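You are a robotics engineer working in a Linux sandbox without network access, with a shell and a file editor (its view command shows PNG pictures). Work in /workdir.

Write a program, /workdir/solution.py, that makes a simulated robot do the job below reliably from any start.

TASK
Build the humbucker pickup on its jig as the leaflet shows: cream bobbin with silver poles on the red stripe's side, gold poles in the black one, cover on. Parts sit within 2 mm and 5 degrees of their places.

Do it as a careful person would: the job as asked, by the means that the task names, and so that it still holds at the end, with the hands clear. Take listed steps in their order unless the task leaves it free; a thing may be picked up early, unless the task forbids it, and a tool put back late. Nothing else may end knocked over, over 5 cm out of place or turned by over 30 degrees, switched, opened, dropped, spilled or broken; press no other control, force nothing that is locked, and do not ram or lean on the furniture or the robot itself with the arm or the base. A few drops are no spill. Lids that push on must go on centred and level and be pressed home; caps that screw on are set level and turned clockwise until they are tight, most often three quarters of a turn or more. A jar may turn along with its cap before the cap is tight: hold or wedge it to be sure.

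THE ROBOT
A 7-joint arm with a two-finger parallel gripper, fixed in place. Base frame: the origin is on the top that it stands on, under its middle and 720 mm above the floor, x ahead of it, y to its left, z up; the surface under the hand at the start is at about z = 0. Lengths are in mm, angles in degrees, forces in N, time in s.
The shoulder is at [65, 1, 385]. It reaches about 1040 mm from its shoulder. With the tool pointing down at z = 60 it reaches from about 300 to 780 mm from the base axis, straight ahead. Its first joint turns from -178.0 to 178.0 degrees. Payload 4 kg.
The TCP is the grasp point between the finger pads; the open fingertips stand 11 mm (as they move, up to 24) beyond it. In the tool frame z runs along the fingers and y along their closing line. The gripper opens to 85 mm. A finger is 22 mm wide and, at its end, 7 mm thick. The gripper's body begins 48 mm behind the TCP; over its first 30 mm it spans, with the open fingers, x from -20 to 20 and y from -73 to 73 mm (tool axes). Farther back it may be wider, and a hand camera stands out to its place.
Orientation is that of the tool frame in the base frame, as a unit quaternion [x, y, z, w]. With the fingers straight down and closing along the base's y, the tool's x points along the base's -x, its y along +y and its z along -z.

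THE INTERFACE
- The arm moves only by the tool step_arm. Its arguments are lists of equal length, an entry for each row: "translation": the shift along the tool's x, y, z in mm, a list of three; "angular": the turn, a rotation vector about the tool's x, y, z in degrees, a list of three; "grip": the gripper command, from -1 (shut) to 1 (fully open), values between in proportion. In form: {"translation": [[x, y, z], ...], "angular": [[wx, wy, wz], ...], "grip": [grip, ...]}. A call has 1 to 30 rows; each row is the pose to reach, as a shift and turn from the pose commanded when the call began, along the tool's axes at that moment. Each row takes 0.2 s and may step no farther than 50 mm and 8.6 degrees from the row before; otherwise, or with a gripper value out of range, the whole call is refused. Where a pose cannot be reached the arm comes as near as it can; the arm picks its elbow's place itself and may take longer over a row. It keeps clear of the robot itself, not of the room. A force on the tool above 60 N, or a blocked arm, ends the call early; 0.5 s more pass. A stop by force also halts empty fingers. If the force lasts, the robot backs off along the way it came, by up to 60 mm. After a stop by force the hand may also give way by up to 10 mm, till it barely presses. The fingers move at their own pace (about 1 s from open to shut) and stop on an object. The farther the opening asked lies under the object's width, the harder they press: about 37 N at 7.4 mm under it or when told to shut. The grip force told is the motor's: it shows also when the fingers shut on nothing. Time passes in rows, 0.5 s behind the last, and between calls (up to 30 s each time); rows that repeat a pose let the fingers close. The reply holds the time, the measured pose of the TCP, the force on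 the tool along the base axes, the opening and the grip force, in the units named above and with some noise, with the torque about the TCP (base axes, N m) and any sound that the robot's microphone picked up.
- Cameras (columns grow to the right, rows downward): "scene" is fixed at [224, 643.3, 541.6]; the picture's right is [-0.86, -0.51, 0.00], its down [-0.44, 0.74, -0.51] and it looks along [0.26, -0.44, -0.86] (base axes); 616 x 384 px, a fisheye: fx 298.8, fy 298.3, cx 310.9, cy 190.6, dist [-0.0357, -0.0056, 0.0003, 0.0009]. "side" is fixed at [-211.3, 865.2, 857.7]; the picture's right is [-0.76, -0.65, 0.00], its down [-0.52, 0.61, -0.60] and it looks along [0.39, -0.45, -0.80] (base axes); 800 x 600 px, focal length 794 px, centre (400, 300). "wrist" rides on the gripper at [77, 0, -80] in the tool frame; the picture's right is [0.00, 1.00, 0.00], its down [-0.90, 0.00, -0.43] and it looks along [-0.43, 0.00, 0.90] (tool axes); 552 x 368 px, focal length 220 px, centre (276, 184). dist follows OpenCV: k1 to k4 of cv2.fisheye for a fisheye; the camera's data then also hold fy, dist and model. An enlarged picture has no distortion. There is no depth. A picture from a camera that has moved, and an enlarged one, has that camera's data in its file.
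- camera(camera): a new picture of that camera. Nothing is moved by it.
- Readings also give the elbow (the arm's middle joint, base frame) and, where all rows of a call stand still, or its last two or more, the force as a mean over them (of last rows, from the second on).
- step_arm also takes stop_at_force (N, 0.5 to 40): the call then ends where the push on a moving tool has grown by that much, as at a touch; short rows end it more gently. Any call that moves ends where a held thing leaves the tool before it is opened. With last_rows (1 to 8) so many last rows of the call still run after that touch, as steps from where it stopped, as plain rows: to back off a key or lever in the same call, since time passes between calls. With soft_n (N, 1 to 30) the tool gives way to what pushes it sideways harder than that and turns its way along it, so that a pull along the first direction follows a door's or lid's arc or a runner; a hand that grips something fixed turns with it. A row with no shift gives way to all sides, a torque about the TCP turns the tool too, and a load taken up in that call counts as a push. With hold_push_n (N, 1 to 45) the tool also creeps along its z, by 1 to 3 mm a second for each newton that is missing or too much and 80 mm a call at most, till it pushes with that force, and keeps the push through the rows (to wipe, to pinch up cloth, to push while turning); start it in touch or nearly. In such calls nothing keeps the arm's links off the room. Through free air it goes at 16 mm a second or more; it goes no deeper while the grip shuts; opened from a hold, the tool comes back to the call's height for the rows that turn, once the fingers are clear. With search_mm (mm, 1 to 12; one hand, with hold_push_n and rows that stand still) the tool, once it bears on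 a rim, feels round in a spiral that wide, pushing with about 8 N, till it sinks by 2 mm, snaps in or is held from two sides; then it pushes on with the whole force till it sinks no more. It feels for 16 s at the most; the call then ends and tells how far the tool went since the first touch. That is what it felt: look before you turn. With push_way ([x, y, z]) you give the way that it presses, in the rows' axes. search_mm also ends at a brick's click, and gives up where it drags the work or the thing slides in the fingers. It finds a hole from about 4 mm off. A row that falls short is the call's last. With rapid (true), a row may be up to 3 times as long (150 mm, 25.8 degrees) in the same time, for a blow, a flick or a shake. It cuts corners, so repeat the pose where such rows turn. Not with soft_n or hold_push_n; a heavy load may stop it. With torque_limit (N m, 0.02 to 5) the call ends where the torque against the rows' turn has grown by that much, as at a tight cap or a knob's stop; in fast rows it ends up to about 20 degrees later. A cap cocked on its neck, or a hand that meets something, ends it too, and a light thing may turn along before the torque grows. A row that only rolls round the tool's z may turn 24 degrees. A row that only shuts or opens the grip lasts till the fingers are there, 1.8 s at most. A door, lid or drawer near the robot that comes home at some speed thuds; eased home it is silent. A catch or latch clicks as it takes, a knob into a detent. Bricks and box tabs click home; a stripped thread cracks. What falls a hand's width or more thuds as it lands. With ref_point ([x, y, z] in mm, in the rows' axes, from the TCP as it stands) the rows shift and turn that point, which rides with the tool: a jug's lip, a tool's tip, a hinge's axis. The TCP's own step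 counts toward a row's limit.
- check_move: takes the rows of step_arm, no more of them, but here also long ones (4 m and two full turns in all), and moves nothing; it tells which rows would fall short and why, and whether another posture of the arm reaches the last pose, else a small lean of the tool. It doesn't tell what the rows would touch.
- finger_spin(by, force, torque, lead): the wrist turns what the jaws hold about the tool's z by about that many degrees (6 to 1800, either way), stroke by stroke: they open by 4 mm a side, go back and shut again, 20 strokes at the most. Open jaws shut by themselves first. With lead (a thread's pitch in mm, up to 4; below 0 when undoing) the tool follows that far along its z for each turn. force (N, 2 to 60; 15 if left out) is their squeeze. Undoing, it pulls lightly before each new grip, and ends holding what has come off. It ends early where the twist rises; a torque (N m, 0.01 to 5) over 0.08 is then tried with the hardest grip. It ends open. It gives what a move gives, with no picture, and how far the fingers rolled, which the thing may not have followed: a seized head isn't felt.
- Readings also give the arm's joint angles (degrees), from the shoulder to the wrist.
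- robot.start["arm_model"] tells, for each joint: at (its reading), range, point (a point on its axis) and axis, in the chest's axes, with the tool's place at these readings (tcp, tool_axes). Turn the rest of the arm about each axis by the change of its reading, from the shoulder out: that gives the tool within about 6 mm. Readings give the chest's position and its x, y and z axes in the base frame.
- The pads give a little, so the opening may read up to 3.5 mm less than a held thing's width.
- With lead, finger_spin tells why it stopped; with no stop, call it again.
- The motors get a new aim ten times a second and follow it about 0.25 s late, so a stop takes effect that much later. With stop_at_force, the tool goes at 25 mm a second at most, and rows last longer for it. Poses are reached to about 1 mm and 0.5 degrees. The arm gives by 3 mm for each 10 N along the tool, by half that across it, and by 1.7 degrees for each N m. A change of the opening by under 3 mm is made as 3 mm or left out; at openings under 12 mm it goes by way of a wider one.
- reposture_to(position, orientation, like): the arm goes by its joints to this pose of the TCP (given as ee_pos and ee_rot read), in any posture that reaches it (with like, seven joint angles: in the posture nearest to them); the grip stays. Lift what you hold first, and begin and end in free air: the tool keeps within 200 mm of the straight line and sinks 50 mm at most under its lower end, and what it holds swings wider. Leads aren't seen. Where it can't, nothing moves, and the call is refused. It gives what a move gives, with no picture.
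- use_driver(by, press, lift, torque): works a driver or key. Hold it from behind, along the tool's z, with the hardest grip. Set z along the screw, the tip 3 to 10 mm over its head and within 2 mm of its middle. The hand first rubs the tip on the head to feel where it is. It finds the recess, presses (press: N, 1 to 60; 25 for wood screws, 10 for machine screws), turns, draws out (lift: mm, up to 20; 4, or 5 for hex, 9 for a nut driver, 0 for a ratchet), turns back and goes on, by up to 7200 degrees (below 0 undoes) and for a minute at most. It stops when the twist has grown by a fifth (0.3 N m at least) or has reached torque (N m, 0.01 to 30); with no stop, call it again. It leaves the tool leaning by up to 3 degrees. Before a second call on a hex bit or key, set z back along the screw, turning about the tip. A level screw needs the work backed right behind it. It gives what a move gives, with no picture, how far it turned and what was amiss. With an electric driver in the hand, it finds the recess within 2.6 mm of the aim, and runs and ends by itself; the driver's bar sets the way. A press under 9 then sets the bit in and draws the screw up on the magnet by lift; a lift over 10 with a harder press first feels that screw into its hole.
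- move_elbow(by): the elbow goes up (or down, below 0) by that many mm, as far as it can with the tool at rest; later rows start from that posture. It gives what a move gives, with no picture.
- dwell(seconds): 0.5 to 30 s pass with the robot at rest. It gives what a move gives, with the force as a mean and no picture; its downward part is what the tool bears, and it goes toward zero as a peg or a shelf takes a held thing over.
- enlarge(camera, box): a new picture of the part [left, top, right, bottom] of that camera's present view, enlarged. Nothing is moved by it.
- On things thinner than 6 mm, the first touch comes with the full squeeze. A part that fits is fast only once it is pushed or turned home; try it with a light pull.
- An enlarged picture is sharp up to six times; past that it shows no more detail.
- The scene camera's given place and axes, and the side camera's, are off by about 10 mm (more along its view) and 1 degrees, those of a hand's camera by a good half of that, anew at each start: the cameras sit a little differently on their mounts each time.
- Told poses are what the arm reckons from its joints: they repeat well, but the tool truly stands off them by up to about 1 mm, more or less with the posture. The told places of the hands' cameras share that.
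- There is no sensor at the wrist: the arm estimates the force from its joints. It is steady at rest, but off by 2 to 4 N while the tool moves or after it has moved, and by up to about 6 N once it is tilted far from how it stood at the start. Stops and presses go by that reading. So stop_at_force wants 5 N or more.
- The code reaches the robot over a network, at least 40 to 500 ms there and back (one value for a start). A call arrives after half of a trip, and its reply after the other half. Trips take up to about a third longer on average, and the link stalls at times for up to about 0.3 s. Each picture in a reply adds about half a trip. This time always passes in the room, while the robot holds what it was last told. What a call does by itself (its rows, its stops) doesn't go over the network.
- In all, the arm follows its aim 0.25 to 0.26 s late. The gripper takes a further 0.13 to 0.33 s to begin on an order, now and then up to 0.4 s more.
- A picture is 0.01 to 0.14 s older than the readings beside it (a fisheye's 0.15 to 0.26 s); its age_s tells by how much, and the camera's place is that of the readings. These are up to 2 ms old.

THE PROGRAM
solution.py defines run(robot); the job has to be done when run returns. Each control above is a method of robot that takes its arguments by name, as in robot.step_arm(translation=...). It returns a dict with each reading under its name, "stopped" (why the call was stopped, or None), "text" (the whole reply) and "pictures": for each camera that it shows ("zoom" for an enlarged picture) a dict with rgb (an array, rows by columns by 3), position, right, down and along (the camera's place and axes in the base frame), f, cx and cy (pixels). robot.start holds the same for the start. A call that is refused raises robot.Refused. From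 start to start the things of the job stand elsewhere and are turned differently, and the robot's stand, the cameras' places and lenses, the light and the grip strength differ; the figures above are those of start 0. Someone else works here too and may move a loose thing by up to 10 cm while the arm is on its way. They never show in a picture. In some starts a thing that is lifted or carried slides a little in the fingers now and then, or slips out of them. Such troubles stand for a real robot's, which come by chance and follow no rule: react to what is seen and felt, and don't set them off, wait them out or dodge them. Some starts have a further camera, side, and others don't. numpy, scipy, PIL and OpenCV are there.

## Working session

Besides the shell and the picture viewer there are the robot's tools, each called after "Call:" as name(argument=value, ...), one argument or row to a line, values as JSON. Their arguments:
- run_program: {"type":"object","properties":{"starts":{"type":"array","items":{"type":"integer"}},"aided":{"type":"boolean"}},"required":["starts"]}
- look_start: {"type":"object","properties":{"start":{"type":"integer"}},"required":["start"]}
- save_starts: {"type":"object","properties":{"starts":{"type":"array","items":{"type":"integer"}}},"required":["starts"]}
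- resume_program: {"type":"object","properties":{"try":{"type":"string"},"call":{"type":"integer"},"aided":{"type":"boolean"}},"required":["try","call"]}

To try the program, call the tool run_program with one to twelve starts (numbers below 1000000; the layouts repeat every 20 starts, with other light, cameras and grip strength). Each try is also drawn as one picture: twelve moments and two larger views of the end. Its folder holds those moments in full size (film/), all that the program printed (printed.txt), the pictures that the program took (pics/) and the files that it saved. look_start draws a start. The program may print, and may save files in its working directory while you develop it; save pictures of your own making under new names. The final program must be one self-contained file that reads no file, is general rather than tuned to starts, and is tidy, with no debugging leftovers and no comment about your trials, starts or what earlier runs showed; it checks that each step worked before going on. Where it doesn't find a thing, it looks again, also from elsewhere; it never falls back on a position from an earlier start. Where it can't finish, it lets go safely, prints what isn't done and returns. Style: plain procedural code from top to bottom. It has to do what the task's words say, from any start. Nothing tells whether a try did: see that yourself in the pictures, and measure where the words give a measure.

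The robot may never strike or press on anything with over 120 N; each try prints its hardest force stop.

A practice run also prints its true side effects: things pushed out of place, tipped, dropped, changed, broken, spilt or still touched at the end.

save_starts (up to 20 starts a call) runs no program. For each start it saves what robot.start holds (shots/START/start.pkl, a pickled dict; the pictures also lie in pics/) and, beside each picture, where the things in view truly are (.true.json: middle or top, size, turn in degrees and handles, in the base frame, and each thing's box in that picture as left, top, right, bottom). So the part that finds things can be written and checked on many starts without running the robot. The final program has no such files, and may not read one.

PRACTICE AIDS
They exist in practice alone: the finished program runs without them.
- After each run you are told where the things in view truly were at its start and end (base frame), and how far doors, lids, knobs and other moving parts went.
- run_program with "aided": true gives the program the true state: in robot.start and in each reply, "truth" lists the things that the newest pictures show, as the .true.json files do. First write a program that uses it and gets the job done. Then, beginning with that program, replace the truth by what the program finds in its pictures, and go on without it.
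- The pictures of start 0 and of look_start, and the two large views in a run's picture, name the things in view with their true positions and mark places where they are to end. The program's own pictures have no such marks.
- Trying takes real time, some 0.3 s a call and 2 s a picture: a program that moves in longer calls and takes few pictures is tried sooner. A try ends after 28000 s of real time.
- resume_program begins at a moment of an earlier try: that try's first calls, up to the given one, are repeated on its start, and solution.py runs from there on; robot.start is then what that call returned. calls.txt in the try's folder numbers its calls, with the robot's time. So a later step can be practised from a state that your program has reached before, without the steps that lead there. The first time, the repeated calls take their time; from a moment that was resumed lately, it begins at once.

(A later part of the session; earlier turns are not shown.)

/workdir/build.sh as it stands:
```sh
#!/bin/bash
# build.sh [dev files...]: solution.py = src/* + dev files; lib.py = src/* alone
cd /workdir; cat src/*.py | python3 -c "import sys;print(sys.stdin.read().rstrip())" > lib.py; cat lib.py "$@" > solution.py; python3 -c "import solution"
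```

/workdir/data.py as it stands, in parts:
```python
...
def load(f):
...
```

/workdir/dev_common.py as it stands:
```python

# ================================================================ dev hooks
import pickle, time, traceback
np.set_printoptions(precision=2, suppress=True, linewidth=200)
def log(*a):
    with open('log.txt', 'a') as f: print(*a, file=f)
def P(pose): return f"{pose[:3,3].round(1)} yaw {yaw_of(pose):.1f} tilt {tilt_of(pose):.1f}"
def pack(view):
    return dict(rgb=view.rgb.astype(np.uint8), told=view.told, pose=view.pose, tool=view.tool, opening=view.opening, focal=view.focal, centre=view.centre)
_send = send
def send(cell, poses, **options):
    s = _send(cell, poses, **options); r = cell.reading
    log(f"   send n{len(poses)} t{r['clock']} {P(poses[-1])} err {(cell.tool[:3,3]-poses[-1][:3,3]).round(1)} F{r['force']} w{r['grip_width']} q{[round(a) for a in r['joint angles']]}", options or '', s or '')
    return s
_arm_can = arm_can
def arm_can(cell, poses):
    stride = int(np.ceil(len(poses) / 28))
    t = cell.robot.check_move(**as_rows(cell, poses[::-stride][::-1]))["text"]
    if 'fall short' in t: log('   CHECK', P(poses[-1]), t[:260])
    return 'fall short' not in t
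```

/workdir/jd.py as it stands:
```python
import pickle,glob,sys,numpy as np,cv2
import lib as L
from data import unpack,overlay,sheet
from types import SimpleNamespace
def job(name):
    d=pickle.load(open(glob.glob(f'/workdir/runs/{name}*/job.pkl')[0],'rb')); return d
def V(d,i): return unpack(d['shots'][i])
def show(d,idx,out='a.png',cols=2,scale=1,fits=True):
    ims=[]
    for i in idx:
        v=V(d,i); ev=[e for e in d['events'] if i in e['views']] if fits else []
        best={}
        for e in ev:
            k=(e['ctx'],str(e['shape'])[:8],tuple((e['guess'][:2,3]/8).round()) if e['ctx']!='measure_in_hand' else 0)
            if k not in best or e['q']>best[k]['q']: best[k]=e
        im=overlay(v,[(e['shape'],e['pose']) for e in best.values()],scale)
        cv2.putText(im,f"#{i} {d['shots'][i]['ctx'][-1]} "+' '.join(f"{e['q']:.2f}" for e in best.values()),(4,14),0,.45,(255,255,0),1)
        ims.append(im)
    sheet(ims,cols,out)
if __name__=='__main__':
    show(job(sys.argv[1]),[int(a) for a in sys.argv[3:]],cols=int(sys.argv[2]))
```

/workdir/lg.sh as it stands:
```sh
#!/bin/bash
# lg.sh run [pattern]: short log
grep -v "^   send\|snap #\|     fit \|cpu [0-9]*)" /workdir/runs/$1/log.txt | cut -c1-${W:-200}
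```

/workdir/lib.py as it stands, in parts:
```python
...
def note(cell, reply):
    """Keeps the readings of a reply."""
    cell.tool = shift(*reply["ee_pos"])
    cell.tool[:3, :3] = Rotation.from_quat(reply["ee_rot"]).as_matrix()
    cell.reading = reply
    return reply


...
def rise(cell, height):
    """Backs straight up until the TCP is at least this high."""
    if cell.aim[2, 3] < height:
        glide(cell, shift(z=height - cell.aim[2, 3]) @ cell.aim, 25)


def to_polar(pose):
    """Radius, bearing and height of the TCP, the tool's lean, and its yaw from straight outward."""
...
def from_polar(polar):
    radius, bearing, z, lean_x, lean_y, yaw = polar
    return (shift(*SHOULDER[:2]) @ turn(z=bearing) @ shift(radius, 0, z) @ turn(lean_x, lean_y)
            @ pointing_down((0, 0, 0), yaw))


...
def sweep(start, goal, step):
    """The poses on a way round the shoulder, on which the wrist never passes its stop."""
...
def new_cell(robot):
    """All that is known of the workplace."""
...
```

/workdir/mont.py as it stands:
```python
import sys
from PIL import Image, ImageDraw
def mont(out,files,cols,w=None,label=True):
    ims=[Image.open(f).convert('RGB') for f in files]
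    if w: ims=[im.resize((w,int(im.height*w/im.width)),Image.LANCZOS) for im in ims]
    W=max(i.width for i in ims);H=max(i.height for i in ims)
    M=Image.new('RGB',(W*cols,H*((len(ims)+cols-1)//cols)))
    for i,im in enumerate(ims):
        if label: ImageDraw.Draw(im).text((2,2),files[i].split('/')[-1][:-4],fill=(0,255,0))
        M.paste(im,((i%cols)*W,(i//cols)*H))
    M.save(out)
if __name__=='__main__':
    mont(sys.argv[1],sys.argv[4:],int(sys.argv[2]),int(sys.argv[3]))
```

View /workdir/runs/013_start3/pics/000_side.png

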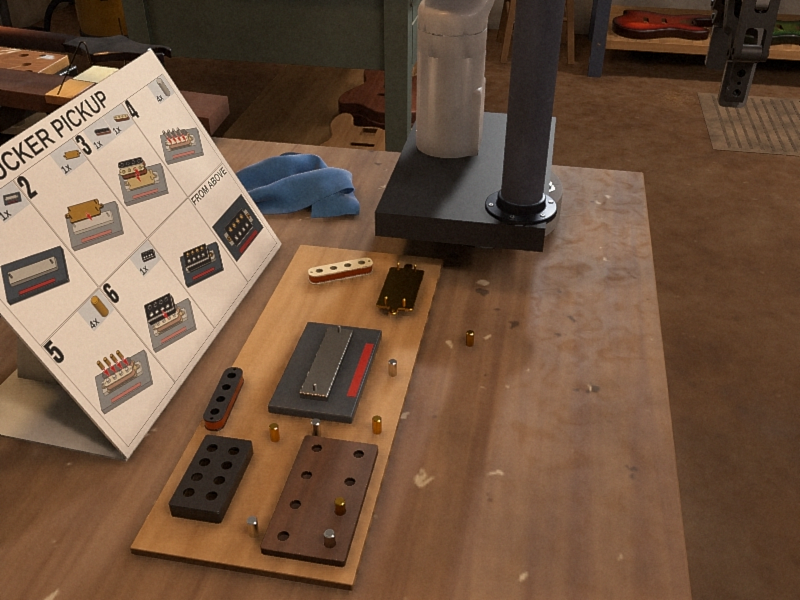

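```bash
cd /workdir && python3 - <<'E'
import json,numpy as np
d=json.load(open('runs/013_start3/pics/000_side.json'))
def ray(u,v):
    r=np.array(d['along'])+np.array(d['right'])*(u-d['cx'])/d['f']+np.array(d['down'])*(v-d['cy'])/d['f']; return r
p=np.array(d['position'])
for name,(u,v) in dict(mast=(521,205),arm=(449,142),c1=(375,206),c2=(545,230),c3=(556,118),b1=(375,232),b2=(543,250)).items():
    r=ray(u,v); print(name,[ (p+r*(z-p[2])/r[2]).round() for z in (0,50,100)])
E
python3 mont.py m.png 4 400 $(ls shots/*/pics/*side.png 2>/dev/null | head -20) 2>&1 | tail -1; ls shots/3 shots/3/pics
```

```text
mast [array([-55., -44.,   0.]), array([-57.,  52.,  50.]), array([-59., 148., 100.])]
arm [array([  85., -259.,    0.]), array([  72., -145.,   50.]), array([ 58., -31., 100.])]
c1 [array([164.,   1.,   0.]), array([144.,  93.,  50.]), array([123., 185., 100.])]
c2 [array([-95.,  28.,   0.]), array([-93., 118.,  50.]), array([-92., 208., 100.])]
c3 [array([ -98., -406.,    0.]), array([ -96., -280.,   50.]), array([ -95., -153.,  100.])]
b1 [array([148.,  79.,   0.]), array([129., 164.,  50.]), array([110., 250., 100.])]
b2 [array([-94.,  85.,   0.]), array([-93., 170.,  50.]), array([-91., 255., 100.])]
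shots/3:
pics
start.pkl

shots/3/pics:
000_scene.json
000_scene.png
000_scene.true.json
000_side.json
000_side.png
000_side.true.json
000_wrist.json
000_wrist.png
000_wrist.true.json
```

View /workdir/pics/m.png

```text
The path /workdir/pics/m.png does not exist. Please provide a valid path.
```

```bash
cd /workdir && cat mont.py; ls -t m.png pics | head -3
```

```text
import sys
from PIL import Image, ImageDraw
def mont(out,files,cols,w=None,label=True):
    ims=[Image.open(f).convert('RGB') for f in files]
    if w: ims=[im.resize((w,int(im.height*w/im.width)),Image.LANCZOS) for im in ims]
    W=max(i.width for i in ims);H=max(i.height for i in ims)
    M=Image.new('RGB',(W*cols,H*((len(ims)+cols-1)//cols)))
    for i,im in enumerate(ims):
        if label: ImageDraw.Draw(im).text((2,2),files[i].split('/')[-1][:-4],fill=(0,255,0))
        M.paste(im,((i%cols)*W,(i//cols)*H))
    M.save(out)
if __name__=='__main__':
    mont(sys.argv[1],sys.argv[4:],int(sys.argv[2]),int(sys.argv[3]))
m.png

pics:
```

View /workdir/m.png

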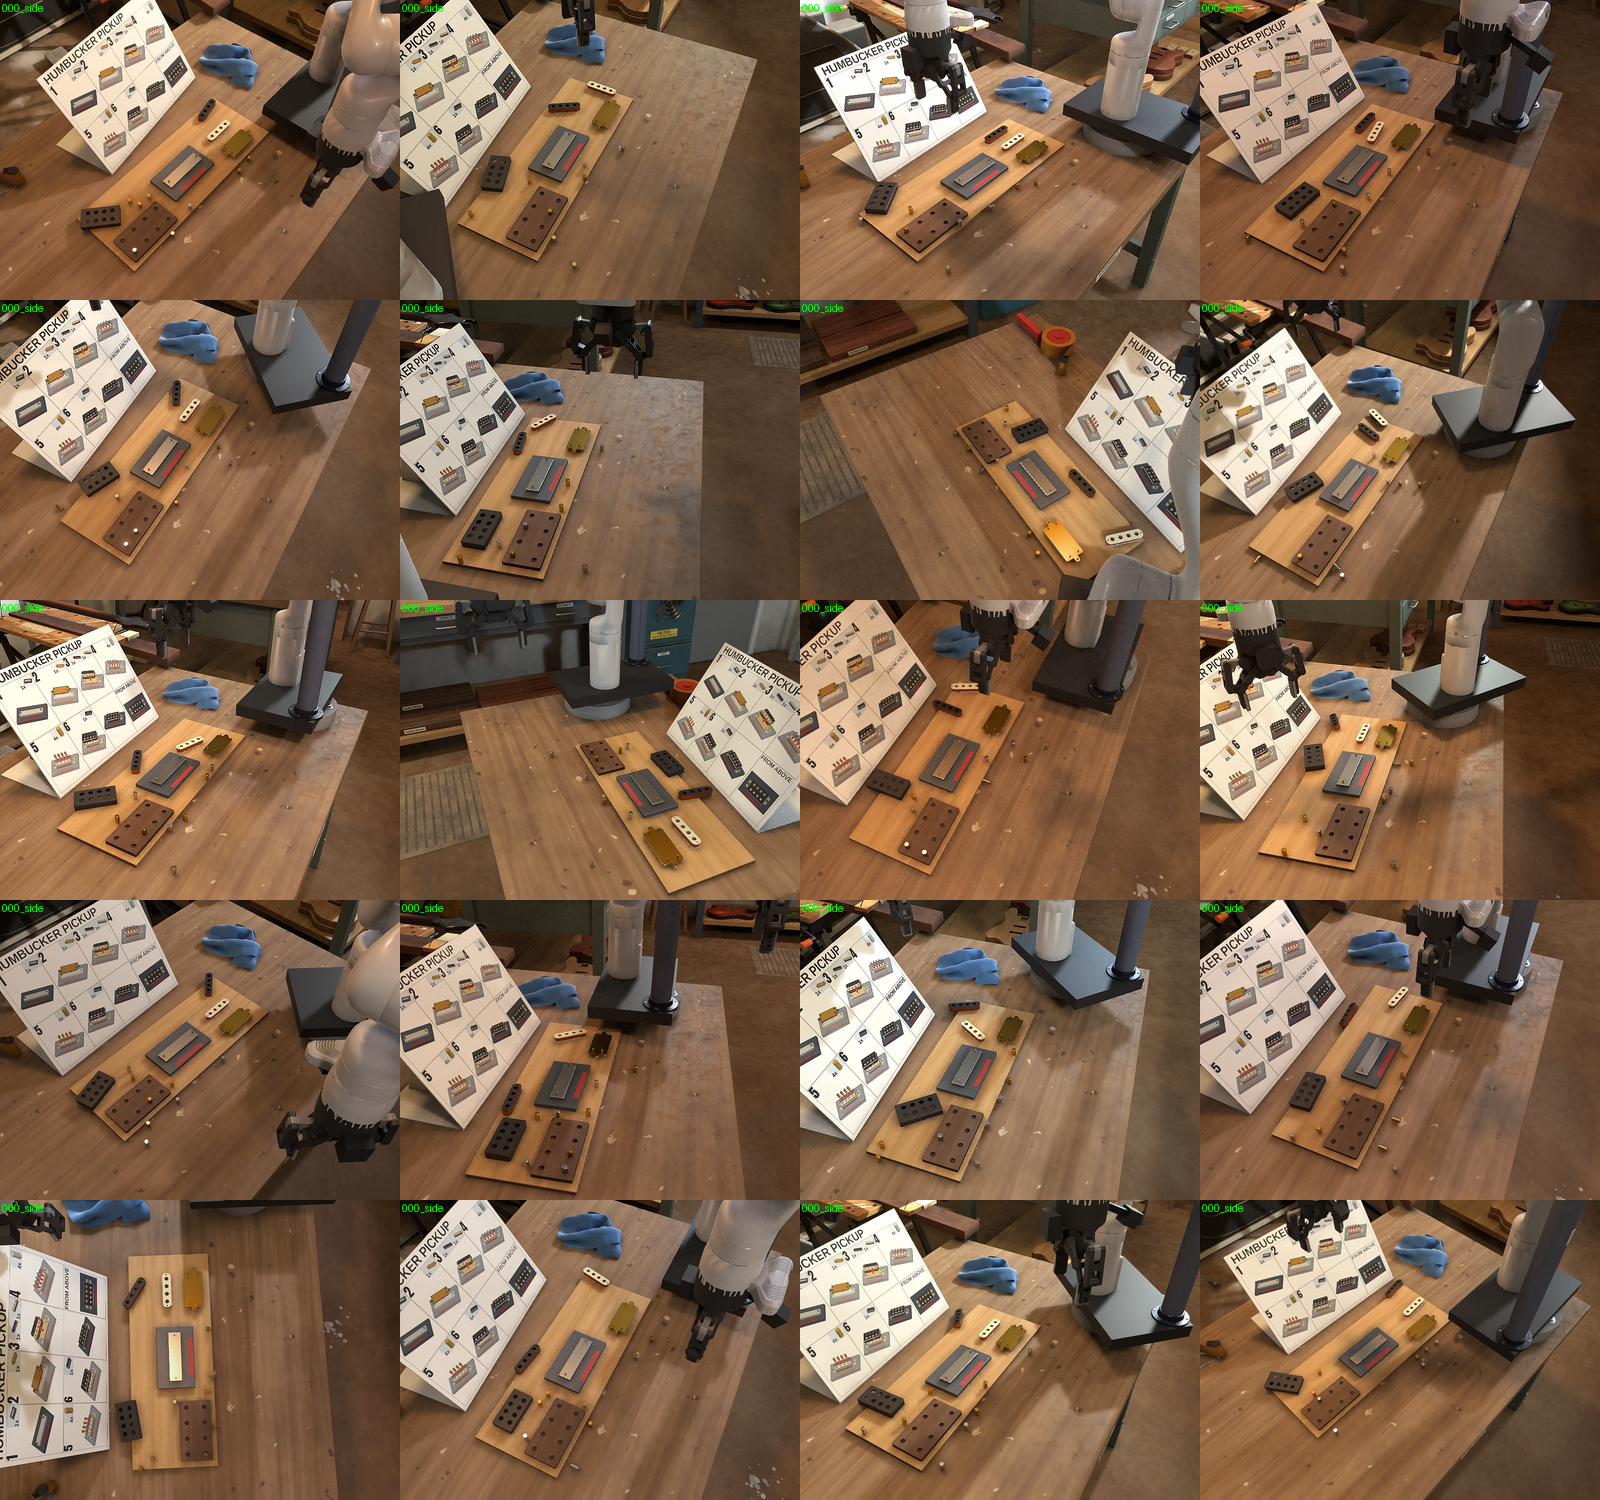

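```bash
cd /workdir
cat > dev_t.py <<'E'
def run(robot):
    cell = new_cell(robot)
    log(cell.reading['joint angles'])
    rise(cell, 380)
    log(cell.reading['joint angles'])
    for bearing in (80, -60, 100, 0):
        home = from_polar((420, bearing, 380, 0, 0, 0))
        try:
            r = note(cell, robot.reposture_to(position=home[:3,3].tolist(), orientation=Rotation.from_matrix(home[:3,:3]).as_quat().tolist(), like=[bearing, 20, 0, 90, 0, 70, 0]))
            log(r['text'])
        except robot.Refused as e:
            log('refused', e)
        cell.aim = cell.tool
E
./build.sh dev_common.py dev_t.py; W=230 ./lg.sh 013_start18 | grep -v "loose\|CHECK" | sed -n '1,400p' | grep -n "try_step\|^ *!\|examine\|at seat\|clear_up\|look_for" | tail -120
```

```text
5:> try_step t72.5 baseplate
22:    at seat [-0.58  0.4  -0.68  0.27  0.69 -0.14] baseplate q0.72 [231.5 469.8  31.7] yaw -90.3 tilt 0.7 | off truth [ 1.5 -0.2 -5.8] yaw -90.0 tilt 0
23: > examine t122.4 plate
30:    at seat [-0.53  0.2  -0.68  0.35 -0.22 -0.12] baseplate q0.73 [231.6 470.   31.7] yaw -90.3 tilt 0.4 | off truth [ 1.6 -0.  -5.8] yaw -90.0 tilt 0
31:> try_step t133.0 cream bobbin
36: ! pick: the cream bobbin is not in the fingers
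37:! try_step: the cream bobbin is not in the fingers
38:> clear_up t150.0 cream bobbin
40: > look_for t154.2 cream bobbin
43:> try_step t162.3 cream bobbin
60:    at seat [-0.5   0.55 -1.02 -0.17  0.76 -0.03] cream bobbin q0.96 [220.6 470.   45.6] yaw -90.2 tilt 0.8 | off truth [ 1.6 -0.9 -0.5] yaw -90.0 tilt 0
61:> try_step t199.5 black bobbin
78:    at seat [ 0.29  0.45 -0.77  0.24  0.71  0.17] black bobbin q0.89 [243.2 469.7  45.8] yaw -90.2 tilt 0.7 | off truth [ 1.3 -0.2 -0.3] yaw 90.0 tilt 0
79: > examine t231.7 bobbin
86:    at seat [-0.26  0.3  -0.89 -0.37 -0.   -0.31] cream bobbin q0.95 [220.9 470.1  45.7] yaw -90.4 tilt 0.4 | off truth [ 0.9 -0.9 -0.4] yaw -90.0 tilt 0
88:    at seat [-0.06 -0.09 -1.01  0.86 -0.08 -0.1 ] black bobbin q0.89 [242.8 469.8  45.6] yaw -90.2 tilt 0.9 | off truth [ 1.  -0.2 -0.5] yaw 90.0 tilt 0
89:> try_step t242.6 silver pole
112:    at seat [ 0.02  0.15 -0.24  0.    0.   -0.  ] silver pole q0.76 [221.2 499.5  50.9] yaw -90.3 tilt 0.0 | off truth [ 1.2 -0.5 -0.7] yaw 103.0 tilt 0
113:> try_step t282.3 silver pole
136:    at seat [0.05 0.19 0.37 0.   0.   0.  ] silver pole q0.74 [219.9 479.9  51.9] yaw -90.2 tilt 0.0 | off truth [0.9 0.9 0.3] yaw -90.0 tilt 0
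137:> try_step t329.1 silver pole
143: ! insert: a move was stopped: stopped in row 5: the held thing left the tool; the commanded pose is now the measured one
144:! try_step: a move was stopped: stopped in row 5: the held thing left the tool; the commanded pose is now the measured one
145:> clear_up t346.2 silver pole
147: > examine t350.4 pole
154:    at seat [ 0.36 -0.26 -0.47  0.    0.    0.  ] silver pole q0.62 [219.8 498.2  50.4] yaw -90.3 tilt 0.0 | off truth [ 1.8  0.2 -1.2] yaw 105.0 tilt 0
156:    at seat [ 0.14  0.11 -0.2   0.    0.    0.  ] silver pole q0.67 [220.1 479.2  50.6] yaw -90.3 tilt 0.0 | off truth [ 1.1  0.2 -0.9] yaw -90.0 tilt 0
158:    at seat None
160:    at seat None
162:    at seat [-0.12  0.11 -2.03  0.    0.    0.  ] gold pole q0.41 [242.2 498.4  48.5] yaw -90.3 tilt 0.0 | off truth [-16.8 -92.6  20. ] yaw -128.0 tilt 0
164:    at seat None
166:    at seat None
168:    at seat [ 0.07  0.14 -2.43  0.    0.    0.  ] gold pole q0.45 [242.  440.6  48.1] yaw -90.3 tilt 0.0 | off truth [113.  -38.4  33.6] yaw -89.0 tilt 90
169: > look_for t360.2 silver pole
172:> try_step t366.6 silver pole
195:    at seat [0.04 0.02 0.07 0.   0.   0.  ] silver pole q0.74 [220.2 460.   51.6] yaw -90.0 tilt 0.0 | off truth [1.2 0.  0.1] yaw 0.0 tilt 0
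196:> try_step t412.5 silver pole
197:> clear_up t412.5 silver pole
198: > look_for t412.5 silver pole
201:> try_step t424.5 silver pole
213:> clear_up t467.0 silver pole
214: > look_for t468.4 silver pole
217:> try_step t481.3 silver pole
223: ! insert: no free way was found
224:! try_step: no free way was found
225:> clear_up t513.6 silver pole
240: > look_for t541.2 silver pole
243:> try_step t550.9 silver pole
254: ! insert: the silver pole does not go in
255:! try_step: the silver pole does not go in
256:> clear_up t574.1 silver pole
266: > look_for t590.7 silver pole
269:> try_step t600.2 silver pole
286:    at seat [-0.1   0.17 -1.03  0.    0.   -0.  ] silver pole q0.82 [221.6 440.5  50.5] yaw -89.8 tilt 0.0 | off truth [ 1.6 -0.5 -1.1] yaw 17.0 tilt 180
287:> try_step t658.7 gold pole
304:    at seat [ 0.04  0.36  0.12  0.    0.   -0.  ] gold pole q0.87 [242.9 479.4  51.1] yaw -90.0 tilt 0.0 | off truth [ 1.9 -0.6 -0.5] yaw -105.0 tilt 0
305:> try_step t693.2 gold pole
322:    at seat [ 0.01  0.26 -0.1   0.    0.   -0.  ] gold pole q0.87 [242.3 460.5  51. ] yaw -89.8 tilt 0.0 | off truth [ 1.3 -0.5 -0.5] yaw -138.0 tilt 0
323: > examine t727.9 pole
330:    at seat [ 0.18 -0.25 -0.08  0.    0.   -0.  ] silver pole q0.59 [220.3 498.   50.8] yaw -89.9 tilt 0.0 | off truth [ 1.3 -0.  -0.7] yaw 105.0 tilt 0
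332:    at seat [-0.17 -0.06  0.17  0.    0.   -0.  ] silver pole q0.65 [220.5 479.1  51.1] yaw -89.9 tilt 0.0 | off truth [ 1.5 -0.9 -0.5] yaw -90.0 tilt 0
334:    at seat [-0.11 -0.14  0.07  0.    0.   -0.  ] silver pole q0.66 [220.5 459.9  51. ] yaw -89.9 tilt 0.0 | off truth [ 1.5 -0.1 -0.6] yaw 0.0 tilt 0
336:    at seat [-0.21  0.24 -0.03  0.    0.   -0.  ] silver pole q0.63 [220.9 440.8  50.9] yaw -89.9 tilt 0.0 | off truth [ 0.9 -0.2 -0.7] yaw 17.0 tilt 180
338:    at seat [-0.12  0.14 -1.79  0.    0.   -0.  ] gold pole q0.37 [241.9 498.8  49.1] yaw -89.7 tilt 0.0 | off truth [ 0.9 18.8 -2.5] yaw -105.0 tilt 0
340:    at seat [ 0.2   0.14 -0.08  0.    0.   -0.  ] gold pole q0.80 [242.  479.3  50.8] yaw -89.7 tilt 0.0 | off truth [ 1.  -0.7 -0.8] yaw -105.0 tilt 0
342:    at seat [ 0.08  0.28 -0.02  0.    0.   -0.  ] gold pole q0.83 [242.3 460.2  50.8] yaw -89.7 tilt 0.0 | off truth [ 1.3 -0.8 -0.7] yaw -138.0 tilt 0
344:    at seat [-0.03  0.19 -2.34  0.    0.   -0.  ] gold pole q0.45 [242.3 441.1  48.5] yaw -89.7 tilt 0.0 | off truth [  1.3 -19.9  -3. ] yaw -138.0 tilt 0
345:> try_step t738.7 cover
362:    at seat [-0.19  0.75 -0.31  0.1   0.19 -0.04] cover q0.78 [232.  469.9  48.3] yaw -90.1 tilt 0.2 | off truth [ 1.  -0.1 -0.7] yaw 90.0 tilt 0
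363: > examine t775.5 cover
370:    at seat [ 0.13  0.64 -0.47  0.28  0.02 -0.15] cover q0.70 [232.1 469.7  48.1] yaw -90.1 tilt 0.3 | off truth [ 1.2 -0.3 -0.9] yaw 90.0 tilt 0
```

Call:
run_program(
  starts=[3],
)

```text
start 3: the program ran to its end; ended at 3 s after 5 calls; force stops 0; side effects: none; picture: runs/014_start3/film.png
truly, at the start (base frame, mm): brass baseplate middle [80.0, 255.0, 25.0], turned -90.0 degrees; wound cream bobbin middle [165.0, 226.0, 16.0], turned 31.0 degrees; wound black bobbin middle [225.0, 487.0, 16.0], turned 93.0 degrees; silver pole piece middle [67.0, 649.0, 23.0], turned -90.0 degrees; silver pole piece middle [138.0, 645.0, 19.0], turned 169.0 degrees; silver pole piece middle [117.0, 515.0, 19.0], turned 119.0 degrees; silver pole piece middle [60.0, 408.0, 19.0], turned -40.0 degrees; gold pole piece middle [156.0, 529.0, 19.0], turned 75.0 degrees; gold pole piece middle [67.0, 613.0, 23.0], turned -90.0 degrees; gold pole piece middle [58.0, 499.0, 19.0], turned -61.0 degrees; gold pole piece middle [-16.0, 328.0, 10.0], turned -81.0 degrees; black pickup cover middle [195.0, 595.0, 17.0], turned -90.0 degrees
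truly, at the end (base frame, mm): brass baseplate middle [80.0, 255.0, 25.0], turned -90.0 degrees; wound cream bobbin middle [165.0, 226.0, 16.0], turned 31.0 degrees; wound black bobbin middle [225.0, 487.0, 16.0], turned 93.0 degrees; silver pole piece middle [67.0, 649.0, 23.0], turned -90.0 degrees; silver pole piece middle [138.0, 645.0, 19.0], turned 169.0 degrees; silver pole piece middle [117.0, 515.0, 19.0], turned 119.0 degrees; silver pole piece middle [60.0, 408.0, 19.0], turned -40.0 degrees; gold pole piece middle [156.0, 529.0, 19.0], turned 75.0 degrees; gold pole piece middle [67.0, 613.0, 23.0], turned -90.0 degrees; gold pole piece middle [58.0, 499.0, 19.0], turned -61.0 degrees; gold pole piece middle [-16.0, 328.0, 10.0], turned -81.0 degrees; black pickup cover middle [195.0, 595.0, 17.0], turned -90.0 degrees
```

```bash
cd /workdir && cat runs/014_start3/log.txt | cut -c1-400; W=230 ./lg.sh 013_start18 | grep -v "loose" | sed -n '195,290p'
```

```text
[148.6, 24.2, 30.0, 89.0, -12.6, 70.1, 63.4]
   send n3 t1.3 [-224.1  358.2  380. ] yaw 179.9 tilt 0.1 err [-0.1 -0.4  0.2] F[0.9, 1.0, -1.2] w85.3 q[148, 23, 30, 85, -11, 75, 62]  
[148.3, 22.7, 29.6, 85.2, -11.3, 75.0, 62.2]
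refused it found no way there; nothing moved
refused it found no way there; nothing moved
refused it found no way there; nothing moved
refused it found no way there; nothing moved
    at seat [0.04 0.02 0.07 0.   0.   0.  ] silver pole q0.74 [220.2 460.   51.6] yaw -90.0 tilt 0.0 | off truth [1.2 0.  0.1] yaw 0.0 tilt 0
> try_step t412.5 silver pole
> clear_up t412.5 silver pole
 > look_for t412.5 silver pole
  > look_closely t412.5 pole
   > inspect t412.5
> try_step t424.5 silver pole
 > pick t424.5 silver pole silver pole
    plan {'cost': 6.1, 'regrasp': True, 'opening': 24.5} goal [143. 484.  34.] yaw 17.3 tilt 50.0
  > confirm t436.3 silver pole
    confirmed silver pole q0.57 [149.5 485.9  13.8] yaw -163.1 tilt 0.0 LYING | off truth [ 1.6 -0.3 -0.2] yaw 107.0 tilt 90
 > set_down t447.0
  > measure_in_hand t447.0
    in hand True [-11.56   0.1   17.66  -0.09  39.87  -0.02] silver pole q0.57 [149.6 486.3  43.3] yaw -163.3 tilt 0.1 LYING | off truth [ 1.8  0.  -0.7] yaw 106.0 tilt 90
    plan {'cost': 0.9} goal [279.2 336.8  34.2] yaw 59.9 tilt 39.9
  > measure_in_hand t456.8
    in hand True [-10.92   0.25  18.18  -0.18  39.64  -0.05] silver pole q0.57 [269.4 319.2  57.6] yaw 59.8 tilt 0.3 | off truth [1.5 0.2 0. ] yaw 136.0 tilt 179
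  > let_go t462.8
> clear_up t467.0 silver pole
 > look_for t468.4 silver pole
  > look_closely t468.4 pole
   > inspect t468.4
> try_step t481.3 silver pole
 > pick t481.3 silver pole silver pole
    plan {'cost': 3.1, 'regrasp': False, 'opening': 19.5} goal [258.  318.5  42.9] yaw -0.1 tilt 16.0
  > confirm t504.3 silver pole
    confirmed silver pole q0.71 [269.9 318.6  27.7] yaw -90.1 tilt 0.0 | off truth [ 0.9 -0.4 -0.9] yaw 136.0 tilt 180
 > insert t513.6 silver pole
 ! insert: no free way was found
! try_step: no free way was found
> clear_up t513.6 silver pole
 > fit_jig t513.6
    jig False [231.3 469.5   0. ] yaw -90.1 tilt 0.0  | off truth [ 1.3 -0.5 -0. ] yaw -90.0 tilt 0
 > look_at_jig t513.6
    plan {'cost': 0.0} goal [184.8 393.1 125. ] yaw -0.1 tilt 0.0
    plan {'cost': 0.0} goal [185.1 546.1 125. ] yaw -0.1 tilt 0.0
  > fit_jig t521.6
    jig True [231.4 469.7   0. ] yaw -90.1 tilt 0.0  | off truth [ 1.4 -0.3 -0. ] yaw -90.0 tilt 0
 > set_down t521.6
  > measure_in_hand t521.6
    in hand True [  6.33   0.1   17.95  -0.12 -16.27   0.01] silver pole q0.71 [191.4 546.1 106.9] yaw -0.2 tilt 16.1 | off truth [ 0.8  0.1 -0.3] yaw 134.0 tilt 164
    plan {'cost': 0.7} goal [291.6 329.7  43.6] yaw 59.9 tilt 16.3
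  > measure_in_hand t530.1
    in hand True [  6.26   0.16  18.04  -0.1  -16.17   0.02] silver pole q0.71 [297.8 339.1  57.2] yaw 60.0 tilt 0.2 | off truth [ 1.8 -0.8 -0.3] yaw -164.0 tilt 180
  > let_go t535.8
 > look_for t541.2 silver pole
  > look_closely t541.2 pole
   > inspect t541.2
> try_step t550.9 silver pole
 > pick t550.9 silver pole silver pole
    plan {'cost': 1.5, 'regrasp': False, 'opening': 19.5} goal [292.9 340.6  44.4] yaw -15.1 tilt 0.0
  > confirm t560.1 silver pole
    confirmed silver pole q0.67 [297.8 339.4  28.2] yaw -90.1 tilt 0.0 | off truth [ 0.8 -0.6 -0.3] yaw -165.0 tilt 180
 > insert t569.2 silver pole
    plan {'cost': 0.0, 'yaw': 180.0, 'play': 4.0} goal [220.5 435.7  71. ] yaw 90.0 tilt 0.1
  > measure_in_hand t574.1
    in hand True [ 4.33  0.19 16.39 -0.16 -0.15  0.02] silver pole q0.67 [220.9 440.   78.2] yaw 89.9 tilt 0.1 | off truth [ 0.9 -1.  -0.4] yaw -59.0 tilt 180
  > fit_jig t574.1
    jig True [231.2 469.6   0. ] yaw -90.1 tilt 0.0  | off truth [ 1.2 -0.4 -0. ] yaw -90.0 tilt 0
 ! insert: the silver pole does not go in
! try_step: the silver pole does not go in
> clear_up t574.1 silver pole
 > fit_jig t574.1
    jig True [231.2 469.6   0. ] yaw -90.1 tilt 0.0  | off truth [ 1.2 -0.4 -0. ] yaw -90.0 tilt 0
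 > set_down t574.1
  > measure_in_hand t574.1
    in hand True [ 4.21  0.18 16.56 -0.29 -0.11  0.02] silver pole q0.67 [220.9 439.9  78. ] yaw 89.9 tilt 0.2 | off truth [ 0.9 -1.1 -0.5] yaw -59.0 tilt 180
    plan {'cost': 0.4} goal [295.  335.6  44.6] yaw 59.9 tilt 0.3
  > measure_in_hand t579.8
    in hand True [ 4.13  0.14 16.7  -0.25 -0.08  0.02] silver pole q0.67 [297.7 339.2  58.3] yaw 59.9 tilt 0.1 | off truth [ 0.8 -0.8 -0.3] yaw -89.0 tilt 180
  > let_go t585.5
 > look_for t590.7 silver pole
  > look_closely t590.7 pole
   > inspect t590.7
> try_step t600.2 silver pole
 > pick t600.2 silver pole silver pole
    plan {'cost': 3.9, 'regrasp': False, 'opening': 19.5} goal [283.2 343.9  42.5] yaw -15.1 tilt 24.0
  > confirm t632.3 silver pole
    confirmed silver pole q0.68 [297.3 340.   28.4] yaw -90.1 tilt 0.0 | off truth [ 1.3 -1.  -0.1] yaw -89.0 tilt 180
 > insert t641.4 silver pole
    plan {'cost': 0.0, 'yaw': 180.0, 'play': 7.0} goal [220.2 426.   72.6] yaw 90.1 tilt 23.9
  > measure_in_hand t647.9
    in hand True [  7.51   0.09  19.02  -0.09 -23.8    0.01] silver pole q0.68 [220.5 440.4  78.7] yaw 89.8 tilt 0.3 | off truth [ 1.6 -0.6 -0.8] yaw 16.0 tilt 178
  > fit_jig t647.9
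    jig True [231.6 469.5   0. ] yaw -90.1 tilt 0.0  | off truth [ 1.6 -0.5 -0. ] yaw -90.0 tilt 0
  > lower_in t647.9
    lowered True  play 7.0 off [0.33 0.09 6.99]
  > let_go t654.5
 > fit_jig t658.7
    jig True [231.9 469.1   0. ] yaw -90.2 tilt 0.0  | off truth [ 1.9 -0.9 -0. ] yaw -90.0 tilt 0
 > seen_at_seat t658.7 silver pole
    at seat [-0.1   0.17 -1.03  0.    0.   -0.  ] silver pole q0.82 [221.6 440.5  50.5] yaw -89.8 tilt 0.0 | off truth [ 1.6 -0.5 -1.1] yaw 17.0 tilt 180
> try_step t658.7 gold pole
 > pick t658.7 gold pole gold pole
    plan {'cost': 0.8, 'regrasp': False, 'opening': 19.5} goal [211.8 695.1  48.1] yaw 104.9 tilt 8.0
  > confirm t665.7 gold pole
```

```bash
cd /workdir && python3 mont.py m.png 2 800 runs/008_start13/pics/000_scene.png runs/009_start27/pics/000_scene.png runs/009_start28/pics/000_scene.png runs/013_start12/pics/000_scene.png; for r in runs/009_start*; do echo $r $(grep -m1 "send" $r/log.txt | cut -c1-160); done
```

```text
runs/009_start21 send n2 t1.0 [543.1 -25.6 320. ] yaw -179.9 tilt 0.2 err [-0.2 0.1 0.6] F[0.1, 0.1, 0.1] w85.2 q[39, 49, 83, 88, -49, 86, -135]
runs/009_start22 send n2 t1.1 [ 338.2 -248.7 320. ] yaw 179.9 tilt 0.1 err [-0.2 0.1 0.1] F[-1.0, -1.7, -0.6] w85.0 q[-34, 14, 10, 107, -3, 59, -135]
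runs/009_start23 send n3 t1.3 [-20.3 459.7 320. ] yaw -179.5 tilt 0.2 err [ 0.2 0.4 -0.1] F[0.9, 0.2, 0.2] w85.2 q[89, 27, -16, 89, 8, 65, 73]
runs/009_start24 send n3 t1.2 [206.1 416.3 320. ] yaw 179.9 tilt 0.1 err [ 0.3 -0.4 0.1] F[-0.3, -1.1, -0.6] w85.2 q[65, 23, -7, 95, 3, 63, 107]
runs/009_start26 send n13 t5.5 [ 472.5 -232.5 320. ] yaw -90.0 tilt 0.0 err [ 0. 0.1 -0.1] F[-0.5, -0.5, -0.3] w85.3 q[-25, 27, 6, 88, -3, 66, -58]
runs/009_start27 send n25 t9.6 [302.5 471.7 320. ] yaw 2.0 tilt 0.0 err [-0.2 -0.4 0.4] F[-1.1, 0.8, 0.1] w85.2 q[74, 34, 19, 76, -11, 72, -52]
runs/009_start28 send n33 t11.9 [497.2 96.5 320. ] yaw -46.0 tilt 0.0 err [0.2 0.3 0. ] F[1.0, 0.0, -0.1] w85.1 q[28, 24, 23, 94, -10, 64, -49]
runs/009_start29 send n25 t8.4 [287.5 424.2 320. ] yaw 2.0 tilt 0.0 err [0.2 0.3 0.1] F[1.0, 0.3, -0.6] w85.2 q[81, 29, 30, 87, -15, 68, -47]
runs/009_start32 send n2 t1.1 [237.4 452.2 320. ] yaw -179.8 tilt 0.0 err [-0.3 -0.1 0. ] F[-0.6, -0.3, -0.7] w85.2 q[64, 28, -7, 86, 4, 66, 108]
runs/009_start35 send n2 t1.1 [-106.8 -451.3 320. ] yaw 180.0 tilt 0.0 err [-0.2 -0.5 0.6] F[-0.5, -0.3, -0.8] w85.2 q[-107, 27, 6, 87, -3, 66, -67]
runs/009_start37 send n4 t1.4 [472.1 150.9 320. ] yaw 180.0 tilt 0.0 err [-0.7 -0.2 0.1] F[-0.4, 0.5, -0.8] w85.2 q[-8, 28, -42, 94, 20, 66, 141]
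runs/009_start38 send n4 t1.4 [310.3 472.1 320. ] yaw 180.0 tilt 0.0 err [-0.2 0.3 0.7] F[0.7, 0.5, 0.4] w85.1 q[58, 35, -7, 74, 4, 71, 115]
```

View /workdir/m.png

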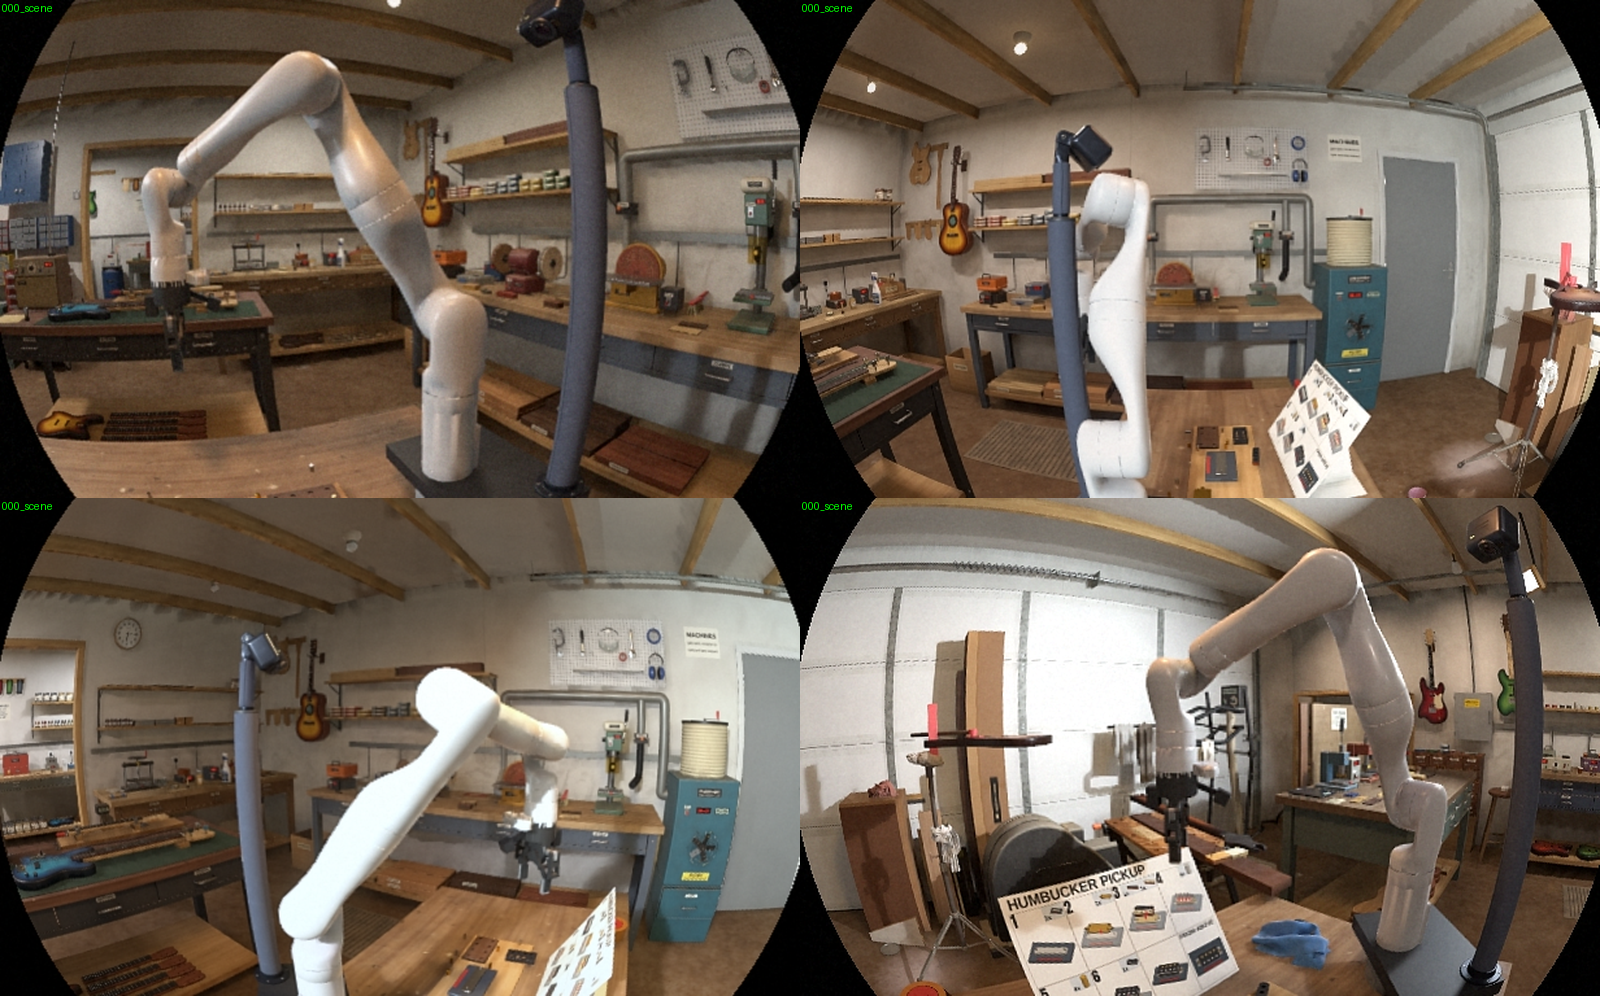

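```bash
cd /workdir && python3 - <<'E'
import json,numpy as np,cv2
def ray(run,u,v):
    d=json.load(open(f'runs/{run}/pics/000_scene.json')); s=616/800
    K=np.array([[d['f'],0,d['cx']],[0,d['fy'],d['cy']],[0,0,1]])
    x,y=cv2.fisheye.undistortPoints(np.array([[[u*s,v*s]]],float),K,np.array(d['dist']))[0,0]
    r=np.array(d['along'])+x*np.array(d['right'])+y*np.array(d['down']); return np.array(d['position']),r/np.linalg.norm(r)
def tri(obs):
    A=np.zeros((3,3));b=np.zeros(3)
    for o in obs:
        p,r=ray(*o);M=np.eye(3)-np.outer(r,r);A+=M;b+=M@p
    return np.linalg.solve(A,b).round()
a,b,c,d='008_start13','009_start27','009_start28','013_start12'
print('thick top',tri([(a,582,88),(b,263,218),(c,246,712-498),(d,720,600-498)]))
print('foot',tri([(a,562,488),(c,270,980-498),(d,682,972-498)]))
print('head',tri([(a,548,20),(b,290,146),(c,265,652-498),(d,692,534-498)]))
print('head top',tri([(b,288,125),(c,262,634-498),(d,695,506-498)]))
E
python3 - <<'E'
import pickle
for s in (3,5):
    d=pickle.load(open(f'/workdir/shots/{s}/start.pkl','rb')); print(d['arm_model'])
E
```

```text
thick top [-59. 185. 735.]
foot [-92. 156.  85.]
head [-16. 180. 851.]
head top [-30. 217. 900.]
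{'at': [148.65, 24.16, 30.02, 89.02, -12.56, 70.14, 63.38], 'range': [[-175.0, 175.0], [-126.0, 126.0], [-175.0, 175.0], [2.0, 145.0], [-175.0, 175.0], [-117.0, 117.0], [-175.0, 175.0]], 'point': [[60.0, 0.0, -128.3], [62.8, 4.6, 0.0], [-7.4, 54.8, 192.0], [-86.3, 96.4, 382.6], [-179.3, 268.7, 310.7], [-223.9, 357.8, 274.8], [-224.1, 357.9, 107.4]], 'axis': [[0.0, 0.0, 1.0], [-0.5203, -0.854, 0.0], [0.3495, -0.213, -0.9124], [-0.8403, -0.5019, -0.2048], [0.4203, -0.8418, 0.3387], [-0.8947, -0.4467, -0.0002], [0.0002, -0.001, 1.0]], 'slides': [False, False, False, False, False, False, False], 'tcp': [-224.2, 358.0, -34.7], 'tool_axes': [[-1.0, 0.0016, 0.0002], [0.0016, 1.0, 0.001], [-0.0002, 0.001, -1.0]]}
{'at': [86.15, 26.47, -8.16, 93.43, 4.16, 60.46, 84.52], 'range': [[-175.0, 175.0], [-126.0, 126.0], [-175.0, 175.0], [2.0, 145.0], [-175.0, 175.0], [-117.0, 117.0], [-175.0, 175.0]], 'point': [[60.0, 0.0, -128.3], [65.4, -0.4, 0.0], [78.0, 92.8, 188.4], [78.0, 185.9, 377.1], [54.2, 365.9, 274.5], [45.1, 457.6, 222.2], [44.9, 457.4, 54.7]], 'axis': [[0.0, 0.0, 1.0], [-0.9977, 0.0671, 0.0], [-0.0299, -0.4447, -0.8952], [-0.9962, -0.0603, 0.0633], [0.0837, -0.8654, 0.494], [-0.9954, -0.0962, 0.0002], [0.0001, 0.0011, 1.0]], 'slides': [False, False, False, False, False, False, False], 'tcp': [44.9, 457.2, -87.3], 'tool_axes': [[-1.0, -0.0007, 0.0001], [-0.0007, 1.0, -0.0011], [-0.0001, -0.0011, -1.0]]}
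```

Call:
save_starts(
  starts=[43,63,83,103,123,143,40,45,47,49,51,56,58,60,65,67,69,71,76,78],
)

```text
shots/43: start.pkl, pics/000_scene.true.json, pics/000_wrist.true.json, pics/000_side.true.json
shots/63: start.pkl, pics/000_scene.true.json, pics/000_wrist.true.json, pics/000_side.true.json
shots/83: start.pkl, pics/000_scene.true.json, pics/000_wrist.true.json, pics/000_side.true.json
shots/103: start.pkl, pics/000_scene.true.json, pics/000_wrist.true.json, pics/000_side.true.json
shots/123: start.pkl, pics/000_scene.true.json, pics/000_wrist.true.json, pics/000_side.true.json
shots/143: start.pkl, pics/000_scene.true.json, pics/000_wrist.true.json, pics/000_side.true.json
shots/40: start.pkl, pics/000_scene.true.json, pics/000_wrist.true.json, pics/000_side.true.json
shots/45: start.pkl, pics/000_scene.true.json, pics/000_wrist.true.json, pics/000_side.true.json
shots/47: start.pkl, pics/000_scene.true.json, pics/000_wrist.true.json, pics/000_side.true.json
shots/49: start.pkl, pics/000_scene.true.json, pics/000_wrist.true.json, pics/000_side.true.json
shots/51: start.pkl, pics/000_scene.true.json, pics/000_wrist.true.json, pics/000_side.true.json
shots/56: start.pkl, pics/000_scene.true.json, pics/000_wrist.true.json, pics/000_side.true.json
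shots/58: start.pkl, pics/000_scene.true.json, pics/000_wrist.true.json, pics/000_side.true.json
shots/60: start.pkl, pics/000_scene.true.json, pics/000_wrist.true.json, pics/000_side.true.json
shots/65: start.pkl, pics/000_scene.true.json, pics/000_wrist.true.json, pics/000_side.true.json
shots/67: start.pkl, pics/000_scene.true.json, pics/000_wrist.true.json, pics/000_side.true.json
shots/69: start.pkl, pics/000_scene.true.json, pics/000_wrist.true.json, pics/000_side.true.json
shots/71: start.pkl, pics/000_scene.true.json, pics/000_wrist.true.json, pics/000_side.true.json
shots/76: start.pkl, pics/000_scene.true.json, pics/000_wrist.true.json, pics/000_side.true.json
shots/78: start.pkl, pics/000_scene.true.json, pics/000_wrist.true.json, pics/000_side.true.json
```

```bash
cd /workdir && python3 - <<'E'
import pickle,glob,numpy as np
for s in sorted(int(f.split('/')[-2]) for f in glob.glob('/workdir/shots/*/start.pkl')):
    if s<20: continue
    d=pickle.load(open(f'/workdir/shots/{s}/start.pkl','rb'))
    print(s,s%20,d['ee_pos'],[round(a) for a in d['joint angles']],list(d['pictures']))
E
```

```text
40 0 [37.6, 485.9, 266.5] [87, 32, -9, 90, 6, 58, 83] ['scene', 'wrist', 'side']
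43 3 [158.0, 432.5, 276.4] [70, 26, -10, 98, 5, 56, 98] ['scene', 'wrist', 'side']
45 5 [-126.1, 447.1, 314.4] [98, 30, -23, 86, 13, 66, 57] ['scene', 'wrist', 'side']
47 7 [-68.6, 454.8, 339.4] [98, 26, -12, 86, 6, 68, 69] ['scene', 'wrist', 'side']
49 9 [382.1, 410.6, 306.2] [55, 33, 6, 79, -3, 68, 131] ['scene', 'wrist', 'side']
51 11 [-52.7, 456.8, 352.0] [97, 25, -10, 85, 4, 70, 73] ['scene', 'wrist', 'side']
56 16 [-106.9, 447.9, 298.8] [98, 30, -20, 89, 11, 63, 60] ['scene', 'wrist', 'side']
58 18 [433.1, 327.6, 343.4] [34, 29, -11, 81, 6, 71, 134] ['scene', 'wrist', 'side']
60 0 [76.8, 417.5, 311.3] [83, 21, -7, 100, 3, 60, 90] ['scene', 'wrist', 'side']
63 3 [447.0, 309.0, 357.5] [33, 28, -8, 79, 4, 73, 138] ['scene', 'wrist', 'side']
65 5 [378.9, 389.5, 338.1] [53, 29, 4, 80, -2, 71, 131] ['scene', 'wrist', 'side']
67 7 [147.5, 403.4, 355.2] [76, 17, -3, 96, 1, 67, 102] ['scene', 'wrist', 'side']
69 9 [-85.4, 419.7, 357.0] [94, 23, -22, 89, 9, 70, 63] ['scene', 'wrist', 'side']
71 11 [70.5, 530.4, 267.6] [85, 37, -7, 81, 5, 63, 88] ['scene', 'wrist', 'side']
76 16 [346.1, 399.5, 261.5] [50, 33, -6, 90, 4, 58, 122] ['scene', 'wrist', 'side']
78 18 [430.0, 332.1, 327.0] [35, 30, -11, 82, 6, 69, 133] ['scene', 'wrist', 'side']
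83 3 [317.4, 367.5, 315.4] [50, 24, -7, 94, 3, 63, 122] ['scene', 'wrist', 'side']
103 3 [343.7, 421.2, 250.4] [51, 36, -9, 87, 6, 58, 119] ['scene', 'wrist', 'side']
123 3 [151.6, 433.6, 322.0] [73, 23, -6, 94, 3, 64, 99] ['scene', 'wrist', 'side']
143 3 [318.3, 414.9, 332.8] [54, 28, -7, 84, 4, 69, 119] ['scene', 'wrist', 'side']
```

```bash
cd /workdir && cat > dev_t.py <<'E'
def swing_to(cell, bearing):
    away = to_polar(cell.aim)[1]
    away += 30 * np.sign(away - bearing)
    over = [(420, away, 340, 0, 0, 0), (460, away, 1050, 0, -90, 0), (460, bearing, 1050, 0, -90, 0)]
    for detour in ([], over):
        stops = [cell.aim] + [from_polar(polar) for polar in detour + [(420, bearing, 340, 0, 0, 0)]]
        rows = [pose for a, b in zip(stops, stops[1:]) for pose in sweep(a, b, 40) + [b]]
        if arm_can(cell, rows):
            return send(cell, rows)
def run(robot):
    cell = new_cell(robot)
    rise(cell, 340)
    swing_to(cell, 80)
    swing_to(cell, 160)
    swing_to(cell, 40)
E
./build.sh dev_common.py dev_t.py
cat > t11.py <<'E'
from jd import *
import glob,sys
rows=[]
for f in sorted(glob.glob('/workdir/runs/01[135-9]*/job.pkl')):
    d=pickle.load(open(f,'rb')); seen=set()
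    for e in d['events']:
        if e['ctx']!='seen_at_seat' or e['shape']!='pole': continue
        key=(tuple(e['views']),tuple(e['guess'][:2,3].round(1)))
        if key in seen: continue
        seen.add(key)
        tr=d['shots'][e['views'][-1]]['truth'] or []
        near=[t for t in tr if 'pole' in t['name'] and np.linalg.norm(np.subtract(t['centre'][:2],e['guess'][:2,3]))<4]
        rows.append(dict(run=f.split('/')[-2],seat=e['guess'],views=[d['shots'][i] for i in e['views']],idx=e['views'],truth=near[0] if near else None))
pickle.dump(rows,open('/tmp/seats.pkl','wb')); print(len(rows),sum(r['truth'] is None for r in rows))
E
python3 t11.py
```

```text
253 11
```

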